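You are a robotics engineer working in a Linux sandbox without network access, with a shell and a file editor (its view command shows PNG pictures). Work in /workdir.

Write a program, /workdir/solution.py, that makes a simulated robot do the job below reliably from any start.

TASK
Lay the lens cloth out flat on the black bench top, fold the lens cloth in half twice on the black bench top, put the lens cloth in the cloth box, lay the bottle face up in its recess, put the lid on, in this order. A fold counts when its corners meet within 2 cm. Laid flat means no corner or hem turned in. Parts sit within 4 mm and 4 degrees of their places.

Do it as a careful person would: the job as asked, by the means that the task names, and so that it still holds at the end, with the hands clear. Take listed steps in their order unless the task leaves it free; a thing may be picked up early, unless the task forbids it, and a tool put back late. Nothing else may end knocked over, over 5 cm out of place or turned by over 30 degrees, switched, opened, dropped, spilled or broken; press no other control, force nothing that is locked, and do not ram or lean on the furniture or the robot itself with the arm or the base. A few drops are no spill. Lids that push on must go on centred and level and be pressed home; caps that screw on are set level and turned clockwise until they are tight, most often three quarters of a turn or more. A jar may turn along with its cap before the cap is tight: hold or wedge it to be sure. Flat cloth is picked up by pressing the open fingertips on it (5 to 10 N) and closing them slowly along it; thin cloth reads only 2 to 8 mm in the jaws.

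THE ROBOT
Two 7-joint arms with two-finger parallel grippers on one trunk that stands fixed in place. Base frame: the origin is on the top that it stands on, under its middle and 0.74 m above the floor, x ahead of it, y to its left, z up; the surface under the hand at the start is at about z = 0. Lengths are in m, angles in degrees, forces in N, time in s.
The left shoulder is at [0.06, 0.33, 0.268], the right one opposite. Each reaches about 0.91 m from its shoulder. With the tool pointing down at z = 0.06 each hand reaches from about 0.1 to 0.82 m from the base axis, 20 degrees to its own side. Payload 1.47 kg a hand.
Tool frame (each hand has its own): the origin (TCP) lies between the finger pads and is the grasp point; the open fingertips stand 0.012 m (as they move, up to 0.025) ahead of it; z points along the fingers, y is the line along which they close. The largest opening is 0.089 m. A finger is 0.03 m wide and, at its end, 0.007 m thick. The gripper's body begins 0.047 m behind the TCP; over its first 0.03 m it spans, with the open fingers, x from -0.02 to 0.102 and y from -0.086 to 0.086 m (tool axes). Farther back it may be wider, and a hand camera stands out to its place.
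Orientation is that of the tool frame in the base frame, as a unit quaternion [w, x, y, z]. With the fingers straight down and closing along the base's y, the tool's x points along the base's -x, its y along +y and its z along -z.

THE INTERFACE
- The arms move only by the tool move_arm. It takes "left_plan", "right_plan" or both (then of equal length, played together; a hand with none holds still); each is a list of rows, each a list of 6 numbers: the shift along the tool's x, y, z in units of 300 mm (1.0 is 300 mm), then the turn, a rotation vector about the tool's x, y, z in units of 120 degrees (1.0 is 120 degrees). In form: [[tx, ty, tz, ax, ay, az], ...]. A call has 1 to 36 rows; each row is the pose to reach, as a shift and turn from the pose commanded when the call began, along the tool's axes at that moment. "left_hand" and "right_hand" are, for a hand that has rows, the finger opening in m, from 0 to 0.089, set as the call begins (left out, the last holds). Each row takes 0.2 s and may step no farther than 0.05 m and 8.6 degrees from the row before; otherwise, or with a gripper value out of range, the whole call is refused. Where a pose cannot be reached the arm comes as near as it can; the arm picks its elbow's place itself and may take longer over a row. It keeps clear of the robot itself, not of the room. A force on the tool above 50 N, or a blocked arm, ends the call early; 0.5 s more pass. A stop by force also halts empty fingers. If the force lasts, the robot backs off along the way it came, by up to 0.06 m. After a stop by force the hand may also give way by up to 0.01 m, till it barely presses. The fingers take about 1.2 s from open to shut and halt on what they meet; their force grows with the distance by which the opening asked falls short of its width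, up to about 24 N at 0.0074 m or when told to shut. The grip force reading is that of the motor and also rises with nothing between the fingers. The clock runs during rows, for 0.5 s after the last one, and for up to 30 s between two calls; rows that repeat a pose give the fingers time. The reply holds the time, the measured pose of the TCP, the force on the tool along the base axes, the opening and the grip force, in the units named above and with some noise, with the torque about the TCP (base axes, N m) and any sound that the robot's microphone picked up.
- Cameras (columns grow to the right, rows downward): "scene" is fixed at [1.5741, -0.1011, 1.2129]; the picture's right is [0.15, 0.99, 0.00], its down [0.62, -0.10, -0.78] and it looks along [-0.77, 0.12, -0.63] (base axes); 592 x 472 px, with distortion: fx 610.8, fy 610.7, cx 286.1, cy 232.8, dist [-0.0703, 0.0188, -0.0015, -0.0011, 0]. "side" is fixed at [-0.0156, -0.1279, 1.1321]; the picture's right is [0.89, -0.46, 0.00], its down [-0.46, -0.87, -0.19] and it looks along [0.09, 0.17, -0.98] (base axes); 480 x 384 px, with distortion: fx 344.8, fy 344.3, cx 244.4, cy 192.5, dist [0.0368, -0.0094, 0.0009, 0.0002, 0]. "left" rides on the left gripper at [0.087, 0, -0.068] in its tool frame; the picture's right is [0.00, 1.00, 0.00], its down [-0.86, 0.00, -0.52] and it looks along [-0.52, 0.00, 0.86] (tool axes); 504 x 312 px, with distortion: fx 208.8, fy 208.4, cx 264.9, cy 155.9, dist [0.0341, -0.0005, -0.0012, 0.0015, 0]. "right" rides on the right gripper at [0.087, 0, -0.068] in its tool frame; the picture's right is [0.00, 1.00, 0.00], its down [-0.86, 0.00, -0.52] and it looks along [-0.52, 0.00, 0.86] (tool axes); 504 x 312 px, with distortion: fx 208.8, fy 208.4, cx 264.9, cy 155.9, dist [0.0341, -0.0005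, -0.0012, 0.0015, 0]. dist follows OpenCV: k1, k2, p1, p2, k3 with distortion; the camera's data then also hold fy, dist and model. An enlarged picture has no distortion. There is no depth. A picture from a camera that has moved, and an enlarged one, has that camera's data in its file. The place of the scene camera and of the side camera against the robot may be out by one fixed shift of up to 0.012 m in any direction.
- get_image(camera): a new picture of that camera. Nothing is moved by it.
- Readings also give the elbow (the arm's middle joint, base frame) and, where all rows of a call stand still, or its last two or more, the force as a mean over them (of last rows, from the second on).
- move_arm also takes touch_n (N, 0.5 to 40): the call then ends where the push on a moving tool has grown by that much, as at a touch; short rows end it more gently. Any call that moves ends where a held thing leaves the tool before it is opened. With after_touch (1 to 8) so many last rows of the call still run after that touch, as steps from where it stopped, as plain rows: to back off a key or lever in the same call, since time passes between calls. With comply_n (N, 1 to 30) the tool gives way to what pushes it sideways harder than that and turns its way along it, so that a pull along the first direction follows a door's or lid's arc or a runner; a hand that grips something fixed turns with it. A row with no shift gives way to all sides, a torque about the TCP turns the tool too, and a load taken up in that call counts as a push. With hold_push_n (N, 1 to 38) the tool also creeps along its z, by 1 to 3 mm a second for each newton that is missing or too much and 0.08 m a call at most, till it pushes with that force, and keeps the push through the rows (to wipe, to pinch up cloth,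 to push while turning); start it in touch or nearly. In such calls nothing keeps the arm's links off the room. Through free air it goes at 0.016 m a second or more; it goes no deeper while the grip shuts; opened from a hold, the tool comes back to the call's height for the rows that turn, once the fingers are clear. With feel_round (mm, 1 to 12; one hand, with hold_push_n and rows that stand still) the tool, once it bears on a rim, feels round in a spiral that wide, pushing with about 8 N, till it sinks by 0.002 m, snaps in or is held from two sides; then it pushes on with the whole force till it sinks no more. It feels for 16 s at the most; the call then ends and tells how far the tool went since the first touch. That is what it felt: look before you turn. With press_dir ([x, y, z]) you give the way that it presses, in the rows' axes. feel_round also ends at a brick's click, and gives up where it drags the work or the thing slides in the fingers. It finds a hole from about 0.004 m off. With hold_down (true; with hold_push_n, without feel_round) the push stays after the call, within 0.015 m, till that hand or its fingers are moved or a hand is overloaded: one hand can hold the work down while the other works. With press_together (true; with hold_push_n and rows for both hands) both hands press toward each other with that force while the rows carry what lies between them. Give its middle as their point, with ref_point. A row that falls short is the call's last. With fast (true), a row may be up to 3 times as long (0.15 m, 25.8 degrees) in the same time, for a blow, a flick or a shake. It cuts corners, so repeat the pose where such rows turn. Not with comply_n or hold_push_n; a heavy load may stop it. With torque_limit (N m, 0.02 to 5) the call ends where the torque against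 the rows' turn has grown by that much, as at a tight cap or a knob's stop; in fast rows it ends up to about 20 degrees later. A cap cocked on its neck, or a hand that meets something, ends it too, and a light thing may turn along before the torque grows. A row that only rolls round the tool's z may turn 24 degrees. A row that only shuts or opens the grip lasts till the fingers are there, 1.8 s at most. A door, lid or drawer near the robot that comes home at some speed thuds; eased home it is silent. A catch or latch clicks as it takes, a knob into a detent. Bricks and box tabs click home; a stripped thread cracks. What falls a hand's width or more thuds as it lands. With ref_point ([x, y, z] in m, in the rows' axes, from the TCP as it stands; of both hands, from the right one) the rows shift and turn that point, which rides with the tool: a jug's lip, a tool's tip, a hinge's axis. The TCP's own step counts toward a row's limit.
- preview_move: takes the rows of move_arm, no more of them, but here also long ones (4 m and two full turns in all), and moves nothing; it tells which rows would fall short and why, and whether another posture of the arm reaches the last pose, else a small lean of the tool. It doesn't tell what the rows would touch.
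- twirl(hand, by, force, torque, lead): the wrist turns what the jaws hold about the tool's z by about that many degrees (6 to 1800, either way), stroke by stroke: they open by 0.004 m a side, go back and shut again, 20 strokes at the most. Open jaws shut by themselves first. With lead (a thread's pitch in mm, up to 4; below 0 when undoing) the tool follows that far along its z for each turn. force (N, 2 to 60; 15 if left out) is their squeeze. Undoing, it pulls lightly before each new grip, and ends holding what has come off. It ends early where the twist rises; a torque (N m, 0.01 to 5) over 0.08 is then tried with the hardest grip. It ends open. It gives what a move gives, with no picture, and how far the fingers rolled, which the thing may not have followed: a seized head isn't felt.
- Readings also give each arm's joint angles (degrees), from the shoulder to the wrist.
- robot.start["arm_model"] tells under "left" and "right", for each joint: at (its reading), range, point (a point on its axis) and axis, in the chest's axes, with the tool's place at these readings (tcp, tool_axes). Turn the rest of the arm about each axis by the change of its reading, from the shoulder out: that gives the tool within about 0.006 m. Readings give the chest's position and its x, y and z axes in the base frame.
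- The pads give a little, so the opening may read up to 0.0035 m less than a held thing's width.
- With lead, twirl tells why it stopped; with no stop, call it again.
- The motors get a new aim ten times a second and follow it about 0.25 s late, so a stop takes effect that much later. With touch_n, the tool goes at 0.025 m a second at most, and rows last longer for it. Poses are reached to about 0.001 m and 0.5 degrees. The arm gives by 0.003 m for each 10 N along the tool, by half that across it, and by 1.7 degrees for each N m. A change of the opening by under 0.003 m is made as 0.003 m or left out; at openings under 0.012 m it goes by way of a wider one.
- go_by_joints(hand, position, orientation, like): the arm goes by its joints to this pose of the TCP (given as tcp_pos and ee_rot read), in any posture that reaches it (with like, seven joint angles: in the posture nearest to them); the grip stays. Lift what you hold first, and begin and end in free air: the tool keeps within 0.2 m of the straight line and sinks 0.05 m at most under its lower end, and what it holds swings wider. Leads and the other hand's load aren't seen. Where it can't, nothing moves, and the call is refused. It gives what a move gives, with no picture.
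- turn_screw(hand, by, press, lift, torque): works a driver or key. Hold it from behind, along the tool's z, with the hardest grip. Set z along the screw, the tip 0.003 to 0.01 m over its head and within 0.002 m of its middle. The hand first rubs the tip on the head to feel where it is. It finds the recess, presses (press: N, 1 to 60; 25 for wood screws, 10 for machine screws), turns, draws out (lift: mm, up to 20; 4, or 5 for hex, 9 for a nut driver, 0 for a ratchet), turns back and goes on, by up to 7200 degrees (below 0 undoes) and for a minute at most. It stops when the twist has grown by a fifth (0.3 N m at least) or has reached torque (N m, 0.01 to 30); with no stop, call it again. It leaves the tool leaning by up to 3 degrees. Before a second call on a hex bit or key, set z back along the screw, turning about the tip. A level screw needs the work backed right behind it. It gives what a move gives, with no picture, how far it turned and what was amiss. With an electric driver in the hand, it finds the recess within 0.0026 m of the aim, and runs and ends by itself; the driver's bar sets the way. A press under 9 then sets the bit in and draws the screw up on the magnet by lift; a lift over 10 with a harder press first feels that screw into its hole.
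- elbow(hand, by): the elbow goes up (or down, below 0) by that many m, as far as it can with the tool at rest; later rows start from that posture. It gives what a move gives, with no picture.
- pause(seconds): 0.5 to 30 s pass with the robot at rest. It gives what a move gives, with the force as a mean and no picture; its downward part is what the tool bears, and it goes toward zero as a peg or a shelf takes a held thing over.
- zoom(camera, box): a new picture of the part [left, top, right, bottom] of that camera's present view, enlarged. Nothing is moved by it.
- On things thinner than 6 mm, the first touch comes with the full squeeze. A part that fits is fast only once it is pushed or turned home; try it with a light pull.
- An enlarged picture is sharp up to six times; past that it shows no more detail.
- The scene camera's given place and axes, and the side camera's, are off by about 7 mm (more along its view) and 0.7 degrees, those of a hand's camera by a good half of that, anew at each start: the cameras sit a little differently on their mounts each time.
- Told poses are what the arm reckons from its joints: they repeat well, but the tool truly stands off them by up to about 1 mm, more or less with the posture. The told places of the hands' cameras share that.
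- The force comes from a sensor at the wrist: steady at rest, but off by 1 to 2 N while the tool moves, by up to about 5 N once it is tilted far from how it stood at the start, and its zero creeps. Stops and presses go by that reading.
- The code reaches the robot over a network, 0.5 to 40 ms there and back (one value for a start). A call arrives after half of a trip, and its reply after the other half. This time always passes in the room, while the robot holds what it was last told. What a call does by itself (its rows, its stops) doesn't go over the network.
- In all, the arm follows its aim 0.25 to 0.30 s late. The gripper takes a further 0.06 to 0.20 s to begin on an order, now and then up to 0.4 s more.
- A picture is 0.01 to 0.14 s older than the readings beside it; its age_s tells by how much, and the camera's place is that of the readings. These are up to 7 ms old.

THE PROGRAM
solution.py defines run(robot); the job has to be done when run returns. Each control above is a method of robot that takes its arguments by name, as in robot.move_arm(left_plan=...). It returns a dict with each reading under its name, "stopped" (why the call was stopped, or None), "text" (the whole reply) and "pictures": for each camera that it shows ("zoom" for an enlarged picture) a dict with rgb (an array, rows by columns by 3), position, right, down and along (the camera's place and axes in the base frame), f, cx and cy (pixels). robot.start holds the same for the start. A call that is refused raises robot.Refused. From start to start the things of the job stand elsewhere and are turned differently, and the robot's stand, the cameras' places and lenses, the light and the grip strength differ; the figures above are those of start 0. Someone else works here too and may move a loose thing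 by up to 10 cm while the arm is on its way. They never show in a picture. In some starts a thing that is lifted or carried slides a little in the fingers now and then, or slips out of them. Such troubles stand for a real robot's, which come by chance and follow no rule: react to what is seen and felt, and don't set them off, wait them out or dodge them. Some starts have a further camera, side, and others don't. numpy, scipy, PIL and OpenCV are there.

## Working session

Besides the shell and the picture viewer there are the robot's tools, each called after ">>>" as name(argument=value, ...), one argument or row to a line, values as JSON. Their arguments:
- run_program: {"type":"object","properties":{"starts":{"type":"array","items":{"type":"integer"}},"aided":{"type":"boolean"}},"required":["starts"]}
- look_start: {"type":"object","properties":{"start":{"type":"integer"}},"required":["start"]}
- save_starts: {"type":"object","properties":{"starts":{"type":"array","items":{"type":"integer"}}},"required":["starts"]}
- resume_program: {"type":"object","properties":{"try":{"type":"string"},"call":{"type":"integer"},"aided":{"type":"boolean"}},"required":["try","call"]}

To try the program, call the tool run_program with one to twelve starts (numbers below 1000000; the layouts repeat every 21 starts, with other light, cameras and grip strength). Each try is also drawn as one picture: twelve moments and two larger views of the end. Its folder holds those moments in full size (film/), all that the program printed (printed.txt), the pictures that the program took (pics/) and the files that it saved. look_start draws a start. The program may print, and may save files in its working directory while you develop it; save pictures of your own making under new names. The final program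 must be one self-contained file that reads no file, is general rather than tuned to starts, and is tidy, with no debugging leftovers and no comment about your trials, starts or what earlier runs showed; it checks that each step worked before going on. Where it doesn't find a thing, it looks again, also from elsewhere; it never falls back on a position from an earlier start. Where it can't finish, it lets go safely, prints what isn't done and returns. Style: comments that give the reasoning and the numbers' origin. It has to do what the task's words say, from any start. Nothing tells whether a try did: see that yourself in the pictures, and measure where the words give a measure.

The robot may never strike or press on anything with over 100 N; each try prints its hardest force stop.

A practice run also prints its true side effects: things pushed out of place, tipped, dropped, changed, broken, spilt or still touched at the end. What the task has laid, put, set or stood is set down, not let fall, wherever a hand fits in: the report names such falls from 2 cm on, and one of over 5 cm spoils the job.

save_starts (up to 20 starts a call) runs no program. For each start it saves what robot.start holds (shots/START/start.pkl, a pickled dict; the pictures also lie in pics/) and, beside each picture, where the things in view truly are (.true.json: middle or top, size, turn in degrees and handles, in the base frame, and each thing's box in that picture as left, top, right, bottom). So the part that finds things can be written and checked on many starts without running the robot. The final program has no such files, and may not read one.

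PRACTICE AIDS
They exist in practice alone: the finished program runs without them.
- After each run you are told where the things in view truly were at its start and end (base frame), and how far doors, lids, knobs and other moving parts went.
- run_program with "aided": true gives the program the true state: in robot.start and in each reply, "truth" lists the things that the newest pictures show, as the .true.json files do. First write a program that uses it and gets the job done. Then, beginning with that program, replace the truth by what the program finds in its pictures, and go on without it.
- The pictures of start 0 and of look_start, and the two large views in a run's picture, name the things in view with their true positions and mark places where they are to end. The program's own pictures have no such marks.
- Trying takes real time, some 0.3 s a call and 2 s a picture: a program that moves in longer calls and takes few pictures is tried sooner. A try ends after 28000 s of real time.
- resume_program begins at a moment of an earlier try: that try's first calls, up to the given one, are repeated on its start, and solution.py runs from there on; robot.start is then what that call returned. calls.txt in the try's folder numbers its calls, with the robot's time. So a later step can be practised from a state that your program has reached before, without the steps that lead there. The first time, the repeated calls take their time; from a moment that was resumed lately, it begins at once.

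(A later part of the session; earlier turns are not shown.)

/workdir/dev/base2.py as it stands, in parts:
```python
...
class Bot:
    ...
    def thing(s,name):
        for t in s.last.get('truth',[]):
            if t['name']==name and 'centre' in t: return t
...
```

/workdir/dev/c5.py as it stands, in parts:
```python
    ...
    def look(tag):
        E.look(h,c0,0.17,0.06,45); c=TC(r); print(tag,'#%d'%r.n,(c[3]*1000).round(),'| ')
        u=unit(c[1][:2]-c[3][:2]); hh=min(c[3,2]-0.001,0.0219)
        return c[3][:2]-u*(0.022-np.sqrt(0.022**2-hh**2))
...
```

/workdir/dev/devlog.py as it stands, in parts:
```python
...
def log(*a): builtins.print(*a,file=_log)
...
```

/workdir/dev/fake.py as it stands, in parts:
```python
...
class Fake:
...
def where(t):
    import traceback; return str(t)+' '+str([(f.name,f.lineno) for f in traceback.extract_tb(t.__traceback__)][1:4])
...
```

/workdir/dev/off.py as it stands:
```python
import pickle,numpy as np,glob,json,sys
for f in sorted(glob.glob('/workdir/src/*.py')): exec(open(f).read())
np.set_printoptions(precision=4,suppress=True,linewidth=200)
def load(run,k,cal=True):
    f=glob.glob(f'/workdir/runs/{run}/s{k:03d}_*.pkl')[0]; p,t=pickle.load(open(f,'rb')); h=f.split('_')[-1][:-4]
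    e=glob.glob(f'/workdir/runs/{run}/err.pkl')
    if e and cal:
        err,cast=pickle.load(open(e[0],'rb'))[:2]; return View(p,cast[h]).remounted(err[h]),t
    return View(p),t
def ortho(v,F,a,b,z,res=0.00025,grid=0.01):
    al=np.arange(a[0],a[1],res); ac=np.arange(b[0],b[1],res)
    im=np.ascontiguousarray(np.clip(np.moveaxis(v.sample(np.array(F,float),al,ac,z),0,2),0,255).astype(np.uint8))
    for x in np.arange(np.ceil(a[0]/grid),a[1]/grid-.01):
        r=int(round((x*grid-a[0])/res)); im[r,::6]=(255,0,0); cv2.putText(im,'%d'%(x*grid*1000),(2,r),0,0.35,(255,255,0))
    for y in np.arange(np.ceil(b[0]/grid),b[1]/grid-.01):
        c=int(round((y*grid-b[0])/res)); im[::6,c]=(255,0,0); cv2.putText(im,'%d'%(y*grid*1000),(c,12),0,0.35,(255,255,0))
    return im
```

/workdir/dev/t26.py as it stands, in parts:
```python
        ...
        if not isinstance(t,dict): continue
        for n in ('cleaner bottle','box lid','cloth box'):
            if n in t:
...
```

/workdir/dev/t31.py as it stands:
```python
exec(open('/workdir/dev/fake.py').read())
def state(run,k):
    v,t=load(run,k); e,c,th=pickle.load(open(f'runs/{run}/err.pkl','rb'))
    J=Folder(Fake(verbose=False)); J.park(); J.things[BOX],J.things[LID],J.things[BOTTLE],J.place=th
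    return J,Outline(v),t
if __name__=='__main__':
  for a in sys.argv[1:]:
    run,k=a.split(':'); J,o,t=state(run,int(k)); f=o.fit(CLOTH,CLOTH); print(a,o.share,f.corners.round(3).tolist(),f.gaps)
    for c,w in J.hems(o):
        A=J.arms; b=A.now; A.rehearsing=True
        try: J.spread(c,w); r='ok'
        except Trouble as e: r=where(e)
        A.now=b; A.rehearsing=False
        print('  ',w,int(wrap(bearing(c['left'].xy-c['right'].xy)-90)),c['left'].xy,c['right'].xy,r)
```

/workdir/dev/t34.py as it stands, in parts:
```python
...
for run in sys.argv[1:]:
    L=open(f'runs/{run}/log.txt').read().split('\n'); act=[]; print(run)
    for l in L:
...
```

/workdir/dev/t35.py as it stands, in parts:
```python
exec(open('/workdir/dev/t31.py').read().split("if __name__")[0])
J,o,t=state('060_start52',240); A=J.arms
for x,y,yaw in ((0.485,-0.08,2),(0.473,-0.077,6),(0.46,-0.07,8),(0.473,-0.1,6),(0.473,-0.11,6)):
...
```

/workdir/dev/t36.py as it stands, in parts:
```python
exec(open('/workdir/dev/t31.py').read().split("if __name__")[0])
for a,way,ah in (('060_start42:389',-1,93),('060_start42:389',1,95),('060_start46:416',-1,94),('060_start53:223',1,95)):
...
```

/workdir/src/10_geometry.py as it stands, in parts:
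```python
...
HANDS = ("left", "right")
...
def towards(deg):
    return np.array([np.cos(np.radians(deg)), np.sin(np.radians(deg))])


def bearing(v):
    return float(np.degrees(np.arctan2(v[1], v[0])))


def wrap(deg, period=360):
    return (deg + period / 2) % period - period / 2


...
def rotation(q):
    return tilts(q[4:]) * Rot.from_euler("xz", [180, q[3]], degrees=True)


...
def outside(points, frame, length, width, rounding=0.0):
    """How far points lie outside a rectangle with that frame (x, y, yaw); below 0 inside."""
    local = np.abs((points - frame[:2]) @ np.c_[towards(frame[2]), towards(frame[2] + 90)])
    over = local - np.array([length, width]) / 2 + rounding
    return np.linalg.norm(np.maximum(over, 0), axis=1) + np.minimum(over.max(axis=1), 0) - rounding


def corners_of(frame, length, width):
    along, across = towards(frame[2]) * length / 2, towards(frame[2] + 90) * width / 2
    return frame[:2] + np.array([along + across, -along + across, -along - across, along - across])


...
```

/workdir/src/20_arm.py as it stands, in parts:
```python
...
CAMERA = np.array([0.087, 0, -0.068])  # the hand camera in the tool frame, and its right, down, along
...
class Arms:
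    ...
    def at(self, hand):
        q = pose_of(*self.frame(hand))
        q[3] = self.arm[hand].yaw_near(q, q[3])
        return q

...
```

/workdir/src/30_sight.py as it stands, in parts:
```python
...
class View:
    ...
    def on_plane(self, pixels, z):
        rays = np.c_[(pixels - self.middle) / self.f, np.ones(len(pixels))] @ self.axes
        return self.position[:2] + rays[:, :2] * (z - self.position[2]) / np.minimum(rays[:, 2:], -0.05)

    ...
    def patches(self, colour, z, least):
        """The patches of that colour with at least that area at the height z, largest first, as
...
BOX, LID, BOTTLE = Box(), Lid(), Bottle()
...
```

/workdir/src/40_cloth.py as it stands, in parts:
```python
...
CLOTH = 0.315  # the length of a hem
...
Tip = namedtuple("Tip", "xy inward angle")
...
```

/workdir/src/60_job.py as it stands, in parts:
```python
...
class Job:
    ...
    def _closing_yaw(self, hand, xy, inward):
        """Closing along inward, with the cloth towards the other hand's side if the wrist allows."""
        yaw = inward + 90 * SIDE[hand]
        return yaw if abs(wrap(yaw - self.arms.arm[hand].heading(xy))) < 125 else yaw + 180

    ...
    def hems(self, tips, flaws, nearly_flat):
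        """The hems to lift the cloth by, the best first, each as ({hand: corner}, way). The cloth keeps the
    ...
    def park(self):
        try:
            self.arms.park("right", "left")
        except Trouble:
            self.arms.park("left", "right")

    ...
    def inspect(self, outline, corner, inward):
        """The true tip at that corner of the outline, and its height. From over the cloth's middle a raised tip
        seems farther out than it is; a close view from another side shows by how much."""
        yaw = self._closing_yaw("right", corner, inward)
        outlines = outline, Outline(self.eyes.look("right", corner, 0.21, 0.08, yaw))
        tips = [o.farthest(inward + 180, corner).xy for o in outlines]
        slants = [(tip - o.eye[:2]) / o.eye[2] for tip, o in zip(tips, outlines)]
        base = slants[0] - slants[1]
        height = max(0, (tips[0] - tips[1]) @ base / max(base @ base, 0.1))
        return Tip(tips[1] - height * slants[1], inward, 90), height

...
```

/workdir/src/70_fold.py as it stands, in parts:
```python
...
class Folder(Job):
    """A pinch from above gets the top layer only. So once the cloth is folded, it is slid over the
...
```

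```bash
cd /workdir && sed -i 's/Outline(self.eyes.look("right", corner, 0.21, 0.08, yaw))/Outline(self.eyes.look("right", corner, 0.21, 0.08, yaw, yaw + 180))/' src/60_job.py && cat > dev/t37.py <<'E'
exec(open('/workdir/dev/fake.py').read())
import builtins,time
print=lambda *a:None
for yb in (-0.17,-0.07,0.03,0.18):
    J=Folder(Fake(verbose=False)); J.park(); A=J.arms; J.things[BOX]=np.array([0.305,yb+0.35,0]); J.place=np.array([0.3475,min(0.04,yb+0.245-0.1975)])
    J.things[LID]=np.array([0.385,min(J.place[1]-0.345,J.lane-0.287),0]); A.rehearsing=True
    def tr(f,*a):
        b=A.now
        try: f(*a); r='ok'
        except Trouble as e: r=where(e)
        q=A.at('right'); A.now=b; return r,q
    C=corners_of(np.r_[J.place,0],CLOTH,CLOTH); builtins.print('==',yb)
    for nm,c in zip(('FL','NL','NR','FR'),C):
        inw=bearing(J.place-c); yaw=J._closing_yaw('right',c,inw)
        r,q=tr(lambda: J.eyes.look('right',c,0.21,0.08,yaw,yaw+180)); eye=q[:3]+rotation(q).apply(CAMERA)
        builtins.print(nm,r[:40],((c-eye[:2])/eye[2]).round(2),eye[2].round(2),[(h[0],tr(J.knead,h,c,inw)[0][:14],tr(J.tease,h,Tip(c+0.015*towards(inw),inw,90),0.014)[0][:14]) for h in HANDS])
    tips=[Tip(c,bearing(J.place-c),90) for c in C]
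    builtins.print([(w,int(wrap(bearing(c['left'].xy-c['right'].xy)-90)),tr(J.spread,c,w)[0]) for c,w in J.hems(tips,np.zeros(4),True)])
E
python3 dev/t37.py
```

```text
== -0.17
FL ok [ 0.06 -0.06] 0.21 [('l', 'ok', 'ok'), ('r', 'ok', 'ok')]
NL ok [-0.06 -0.06] 0.21 [('l', 'ok', 'a leaning hand'), ('r', 'ok', 'a leaning hand')]
NR ok [-0.15 -0.06] 0.21 [('l', 'ok', 'a leaning hand'), ('r', 'a leaning hand', 'a leaning hand')]
FR ok [-0.06 -0.06] 0.21 [('l', 'a leaning hand', 'a leaning hand'), ('r', 'ok', 'ok')]
[(1, 0, 'ok'), (1, 90, 'ok'), (-1, -90, 'ok')]
== -0.07
FL ok [ 0.06 -0.06] 0.21 [('l', 'ok', 'ok'), ('r', 'ok', 'ok')]
NL ok [-0.06 -0.06] 0.21 [('l', 'ok', 'a leaning hand'), ('r', 'ok', 'a leaning hand')]
NR ok [-0.06 -0.04] 0.21 [('l', 'ok', 'ok'), ('r', 'ok', 'the right arm ')]
FR ok [-0.06 -0.06] 0.21 [('l', 'ok', 'ok'), ('r', 'ok', 'ok')]
[(1, 0, 'ok'), (1, 90, 'ok'), (1, -90, 'ok'), (-1, 0, 'ok'), (-1, -90, 'ok'), (-1, 90, 'ok')]
== 0.03
FL ok [ 0.06 -0.06] 0.21 [('l', 'ok', 'ok'), ('r', 'ok', 'ok')]
NL ok [-0.06 -0.06] 0.21 [('l', 'ok', 'a leaning hand'), ('r', 'ok', 'ok')]
NR ok [-0.06  0.06] 0.21 [('l', 'ok', 'ok'), ('r', 'ok', 'ok')]
FR ok [-0.06 -0.06] 0.21 [('l', 'ok', 'ok'), ('r', 'ok', 'ok')]
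[(1, 0, 'ok'), (1, -90, 'ok'), (1, 90, 'ok'), (-1, -90, 'ok'), (-1, 90, 'ok'), (-1, 0, 'ok')]
== 0.18
FL ok [ 0.06 -0.06] 0.21 [('l', 'ok', 'ok'), ('r', 'ok', 'ok')]
NL ok [-0.06 -0.06] 0.21 [('l', 'ok', 'a leaning hand'), ('r', 'ok', 'ok')]
NR ok [-0.06  0.06] 0.21 [('l', 'ok', 'ok'), ('r', 'ok', 'ok')]
FR ok [-0.06 -0.06] 0.21 [('l', 'ok', 'ok'), ('r', 'ok', 'ok')]
[(1, 0, 'ok'), (1, -90, 'ok'), (1, 90, 'ok'), (-1, -90, 'ok'), (-1, 90, 'ok'), (-1, 0, 'ok')]
```

```bash
cd /workdir && grep -n -B4 "BEGIN take_stock" runs/060_start5[12]/log.txt | cut -c1-150 | grep -v "cloth \["; cat > dev/t38.py <<'E'
exec(open('/workdir/dev/t31.py').read().split("if __name__")[0])
import re
for run in ('060_start51','060_start52'):
    for l in open(f'runs/{run}/log.txt'):
        if l.startswith('BEGIN take_stock'):
            k=int(l.split()[2]); v,t=load(run,k); J,o,t=state(run,k)
            print(run,k,{th.name:f.round(3) for th,f in J.things.items()},{n:(x['centre'],x.get('yaw')) for n,x in t.items() if n in('box lid','cleaner bottle','cloth box')})
            for a,edge,_ in v.patches(is_blue, LID.top, 0.002) + v.patches(is_green, BOTTLE.top, 0.0006):
                P=v.on_plane(edge,0); away = np.min([outside(v.on_plane(edge, z), frame, *thing.size[:2]) for thing, frame in J.things.items() for z in (0, thing.size[2])], axis=0)
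                print('  ',round(a,4),P.min(axis=0),P.max(axis=0),np.mean(away>0.025))
E
python3 dev/t38.py
```

```text
runs/060_start51/log.txt-236-[#113 176s real 325] go_by_joints {}
runs/060_start51/log.txt-237-     right [  0.322   0.218   0.349  -0.116 -17.832  -0.212] F [0.2, 0.0, 0.0] w 0.0888 0.0 j [68, 21, 3, 72, -18, 80, 73
runs/060_start51/log.txt-238-[#114 176s real 326] zoom {'camera': 'right', 'box': [141, 0, 390, 246]}
runs/060_start51/log.txt:240:BEGIN take_stock 114
--
runs/060_start51/log.txt-259-[#124 190s real 340] go_by_joints {}
runs/060_start51/log.txt-260-     right [  0.322   0.218   0.348   0.    -18.058  -0.   ] F [0.1, -0.2, 0.1] w 0.0888 0.0 j [67, 21, 4, 72, -18, 81, 7
runs/060_start51/log.txt-261-[#125 190s real 340] zoom {'camera': 'right', 'box': [140, 0, 389, 247]}
runs/060_start51/log.txt:263:BEGIN take_stock 125
--
runs/060_start52/log.txt-822-[#358 625s real 1216] move_arm {'right_plan': 1, 'right_hand': 0.089}
runs/060_start52/log.txt-823-     right [ 0.394 -0.121  0.363  0.229 -5.959 -0.012] F [0.0, -0.8, -0.1] w 0.0888 0.0 j [27, -20, 5, 116, -1, 78, 32]
runs/060_start52/log.txt-824-[#359 625s real 1216] zoom {'camera': 'right', 'box': [145, 2, 385, 242]}
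runs/060_start52/log.txt:826:BEGIN take_stock 359
060_start51 114 {'box': array([ 0.306,  0.28 , -0.097]), 'lid': array([ 0.388, -0.367,  0.194]), 'bottle': array([  0.176,  -0.522, -88.278])} {'cleaner bottle': ([0.175, -0.522, 0.014], -88.0), 'box lid': ([0.386, -0.366, 0.019], -90.0), 'cloth box': ([0.305, 0.28, 0.025], 90.0)}
   0.0447 [0.1385 0.1663] [0.4566 0.4074] 0.0
   0.0067 [0.0548 0.5941] [0.1869 0.6866] 1.0
060_start51 125 {'box': array([ 0.306,  0.28 , -0.097]), 'lid': array([ 0.388, -0.367,  0.194]), 'bottle': array([  0.176,  -0.522, -88.278])} {'cleaner bottle': ([0.175, -0.522, 0.014], -88.0), 'box lid': ([0.386, -0.366, 0.019], -90.0), 'cloth box': ([0.305, 0.28, 0.025], 90.0)}
   0.0447 [0.138 0.167] [0.4557 0.4074] 0.0
   0.0066 [0.0567 0.5946] [0.186  0.6863] 1.0
060_start52 359 {'box': array([0.305, 0.181, 0.09 ]), 'lid': array([ 0.286, -0.509, 89.341]), 'bottle': array([ -0.014,  -0.483, 100.713])} {'cleaner bottle': ([-0.013, -0.487, 0.014], 101.0), 'box lid': ([0.283, -0.444, 0.019], 10.0), 'cloth box': ([0.305, 0.18, 0.025], 90.0)}
   0.0694 [0.1179 0.0773] [0.445  0.3418] 0.0
   0.0508 [ 0.1424 -0.5895] [ 0.3966 -0.2966] 0.31976744186046513
```

```bash
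cd /workdir && python3 - <<'E'
import pickle,glob
last=None
for f in sorted(glob.glob('runs/060_start52/s*.pkl')):
    p,t=pickle.load(open(f,'rb')); l=t.get('box lid'); 
    if l and (l['centre'],l['yaw'])!=last: print(f,l['centre'],l['yaw']); last=(l['centre'],l['yaw'])
E
awk '/^\[#2(6[5-9]|7[0-9]|8[0-9]) /,/^\[#290 /' runs/060_start52/log.txt | grep -v "cloth \[" | cut -c1-135 | head -60
```

```text
runs/060_start52/s006_left.pkl [0.288, -0.511, 0.019] 0.0
runs/060_start52/s334_right.pkl [0.283, -0.444, 0.019] 10.0
runs/060_start52/s385_right.pkl [0.385, -0.465, 0.019] 90.0
[#265 447s real 828] move_arm {'left_plan': 14, 'right_plan': 14}
     left [  0.314  -0.018   0.186 -84.782   6.953  54.829] F [1.0, 0.6, -0.6] w 0.0029 7.6 j [32, -13, 4, 151, 84, 46, -113]
     right [  0.315  -0.159   0.187  85.045   6.973 -55.432] F [-0.2, -0.2, -0.1] w 0.0127 27.9 j [-36, -28, 31, 158, 66, 85, -126]
[#266 447s real 829] zoom {'camera': 'right', 'box': [295, 100, 477, 281]}
PRINT end [ 0.473 -0.082  3.239  0.161]
PRINT folding the cloth: the left arm has no room that way
[#267 448s real 833] move_arm {'right_plan': 1, 'right_hand': 0.03}
     right [  0.315  -0.159   0.186  85.045   6.973 -55.432] F [-0.1, -0.2, 0.0] w 0.0296 0.0 j [-36, -28, 31, 158, 66, 85, -126]
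[#268 451s real 841] go_by_joints {}
     right [ 0.419 -0.45   0.26   0.115 -0.115 -0.   ] F [0.1, -0.4, 0.0] w 0.0296 0.0 j [-16, -18, -2, 130, 0, 68, -17]
[#269 454s real 854] move_arm {'left_plan': 15}
     left [ 0.37  -0.261  0.251  0.229 -1.15   2.175] F [0.3, -0.1, -0.2] w 0.0029 8.0 j [59, 41, 6, 55, -4, 81, 64]
[#270 458s real 866] move_arm {'left_plan': 17}
     left [  0.371  -0.264   0.47   -0.    -12.255  23.007] F [0.6, 0.4, -0.5] w 0.0029 7.6 j [58, 26, 7, 51, -4, 76, 64]
[#271 462s real 876] move_arm {'left_plan': 14}
     left [ 0.37   0.217  0.093 -0.229  0.001  0.458] F [0.3, -0.1, -0.2] w 0.0032 8.2 j [34, -13, -15, 155, -5, 37, 23]
[#272 463s real 880] move_arm {'left_plan': 1, 'left_hand': 0.03}
     left [ 0.37   0.217  0.093 -0.229  0.001  0.458] F [0.4, 0.1, -0.3] w 0.03 0.0 j [34, -13, -15, 155, -5, 37, 23]
[#273 464s real 881] move_arm {'left_plan': 1, 'fast': True}
     left [ 0.37   0.217  0.1   -0.229  0.001  0.458] F [0.2, 0.1, -0.3] w 0.03 0.0 j [34, -14, -14, 155, -5, 38, 23]
[#274 466s real 882] go_by_joints {}
     left [ 0.42   0.45   0.261  0.229 -0.229 -0.   ] F [0.3, 0.0, 0.1] w 0.03 0.2 j [-15, -18, -2, 130, 0, 68, -17]
[#275 469s real 884] go_by_joints {}
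     right [ 0.395 -0.122  0.363 -0.115 -5.845 -0.109] F [0.4, -0.5, 0.0] w 0.0296 0.1 j [27, -20, 5, 116, -1, 79, 32]
[#276 471s real 886] move_arm {'right_plan': 1, 'right_hand': 0.089}
     right [ 0.395 -0.122  0.363 -0.115 -5.845 -0.109] F [0.3, -0.5, -0.1] w 0.0888 0.2 j [27, -20, 5, 116, -1, 79, 32]
[#277 471s real 886] zoom {'camera': 'right', 'box': [145, 2, 385, 242]}
STATE 277 0.36
PRINT share 0.35 stray 0.085 [175. 252.  42.   2.] [-237.  213.   -4.   -9.]
[#278 474s real 888] go_by_joints {}
     right [ 0.42  -0.449  0.261  0.115 -0.229 -0.   ] F [0.5, -0.5, 0.0] w 0.0888 0.1 j [-15, -18, -2, 130, 0, 68, -17]
BEGIN unfurl 278
[#279 475s real 889] go_by_joints {}
     left [ 0.342  0.18   0.14  -0.115 -0.115 -0.229] F [0.1, -0.2, -0.1] w 0.03 0.0 j [24, -22, 4, 154, 1, 47, 26]
[#280 477s real 891] move_arm {'left_plan': 4, 'left_hand': 0.04}
     left [0.343 0.18  0.04  0.115 0.114 0.344] F [0.5, -0.4, 0.0] w 0.04 0.1 j [23, -4, 4, 159, 1, 25, 26]
[#281 478s real 895] move_arm {'left_plan': 1, 'touch_n': 4}
     left [ 0.343  0.181  0.031  0.229 -0.001  0.344] F [0.2, -0.3, 2.1] w 0.04 0.2 j [23, -2, 4, 159, 1, 22, 26]
   !! ["stopped in row 1 (left hand): the force on the tool changed by as much as was asked; the commanded pose now lies on the row's l
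[#282 479s real 898] move_arm {'left_plan': 3, 'hold_push_n': 8, 'left_hand': 0.04}
     left [ 0.343  0.18   0.03   0.115 -0.     0.344] F [-0.7, 0.4, 7.1] w 0.0404 0.3 j [23, -2, 4, 159, 1, 22, 26]
[#283 481s real 903] move_arm {'left_plan': 1, 'hold_push_n': 8, 'left_hand': 0.03}
     left [ 0.345  0.18   0.031  0.115 -0.     0.344] F [0.4, -0.1, 6.9] w 0.0283 1.0 j [23, -2, 4, 159, 1, 22, 27]
[#284 482s real 907] move_arm {'left_plan': 1, 'hold_push_n': 8, 'left_hand': 0.014}
     left [ 0.345  0.18   0.031  0.115 -0.     0.115] F [0.0, -0.5, 8.6] w 0.0144 2.1 j [22, -2, 4, 159, 0, 23, 27]
[#285 488s real 927] move_arm {'left_plan': 1, 'hold_push_n': 8, 'left_hand': 0.0}
     left [ 0.344  0.18   0.031  0.115 -0.23   0.344] F [0.9, -0.1, 6.6] w 0.0036 7.4 j [23, -2, 4, 159, 1, 22, 27]
[#286 489s real 932] move_arm {'left_plan': 1, 'left_hand': 0.009}
     left [ 0.344  0.18   0.032  0.115 -0.     0.229] F [0.5, 0.3, 0.5] w 0.0092 0.0 j [23, -2, 5, 159, 1, 23, 27]
[#287 495s real 945] move_arm {'left_plan': 1, 'left_hand': 0.0}
     left [ 0.344  0.18   0.032  0.115 -0.     0.229] F [0.3, 0.3, 0.5] w 0.0023 10.5 j [23, -2, 5, 159, 1, 22, 27]
[#288 496s real 948] move_arm {'left_plan': 1}
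     left [ 0.343  0.181  0.046  0.115 -0.115  0.229] F [0.4, -0.3, -0.3] w 0.0023 10.7 j [23, -6, 5, 159, 1, 26, 26]
[#289 500s real 959] move_arm {'left_plan': 17}
     left [ 0.344  0.18   0.38   0.229  1.835 -0.913] F [0.2, -0.2, -0.4] w 0.0023 10.8 j [21, -27, 4, 117, 2, 92, 25]
[#290 503s real 967] move_arm {'left_plan': 12}
```

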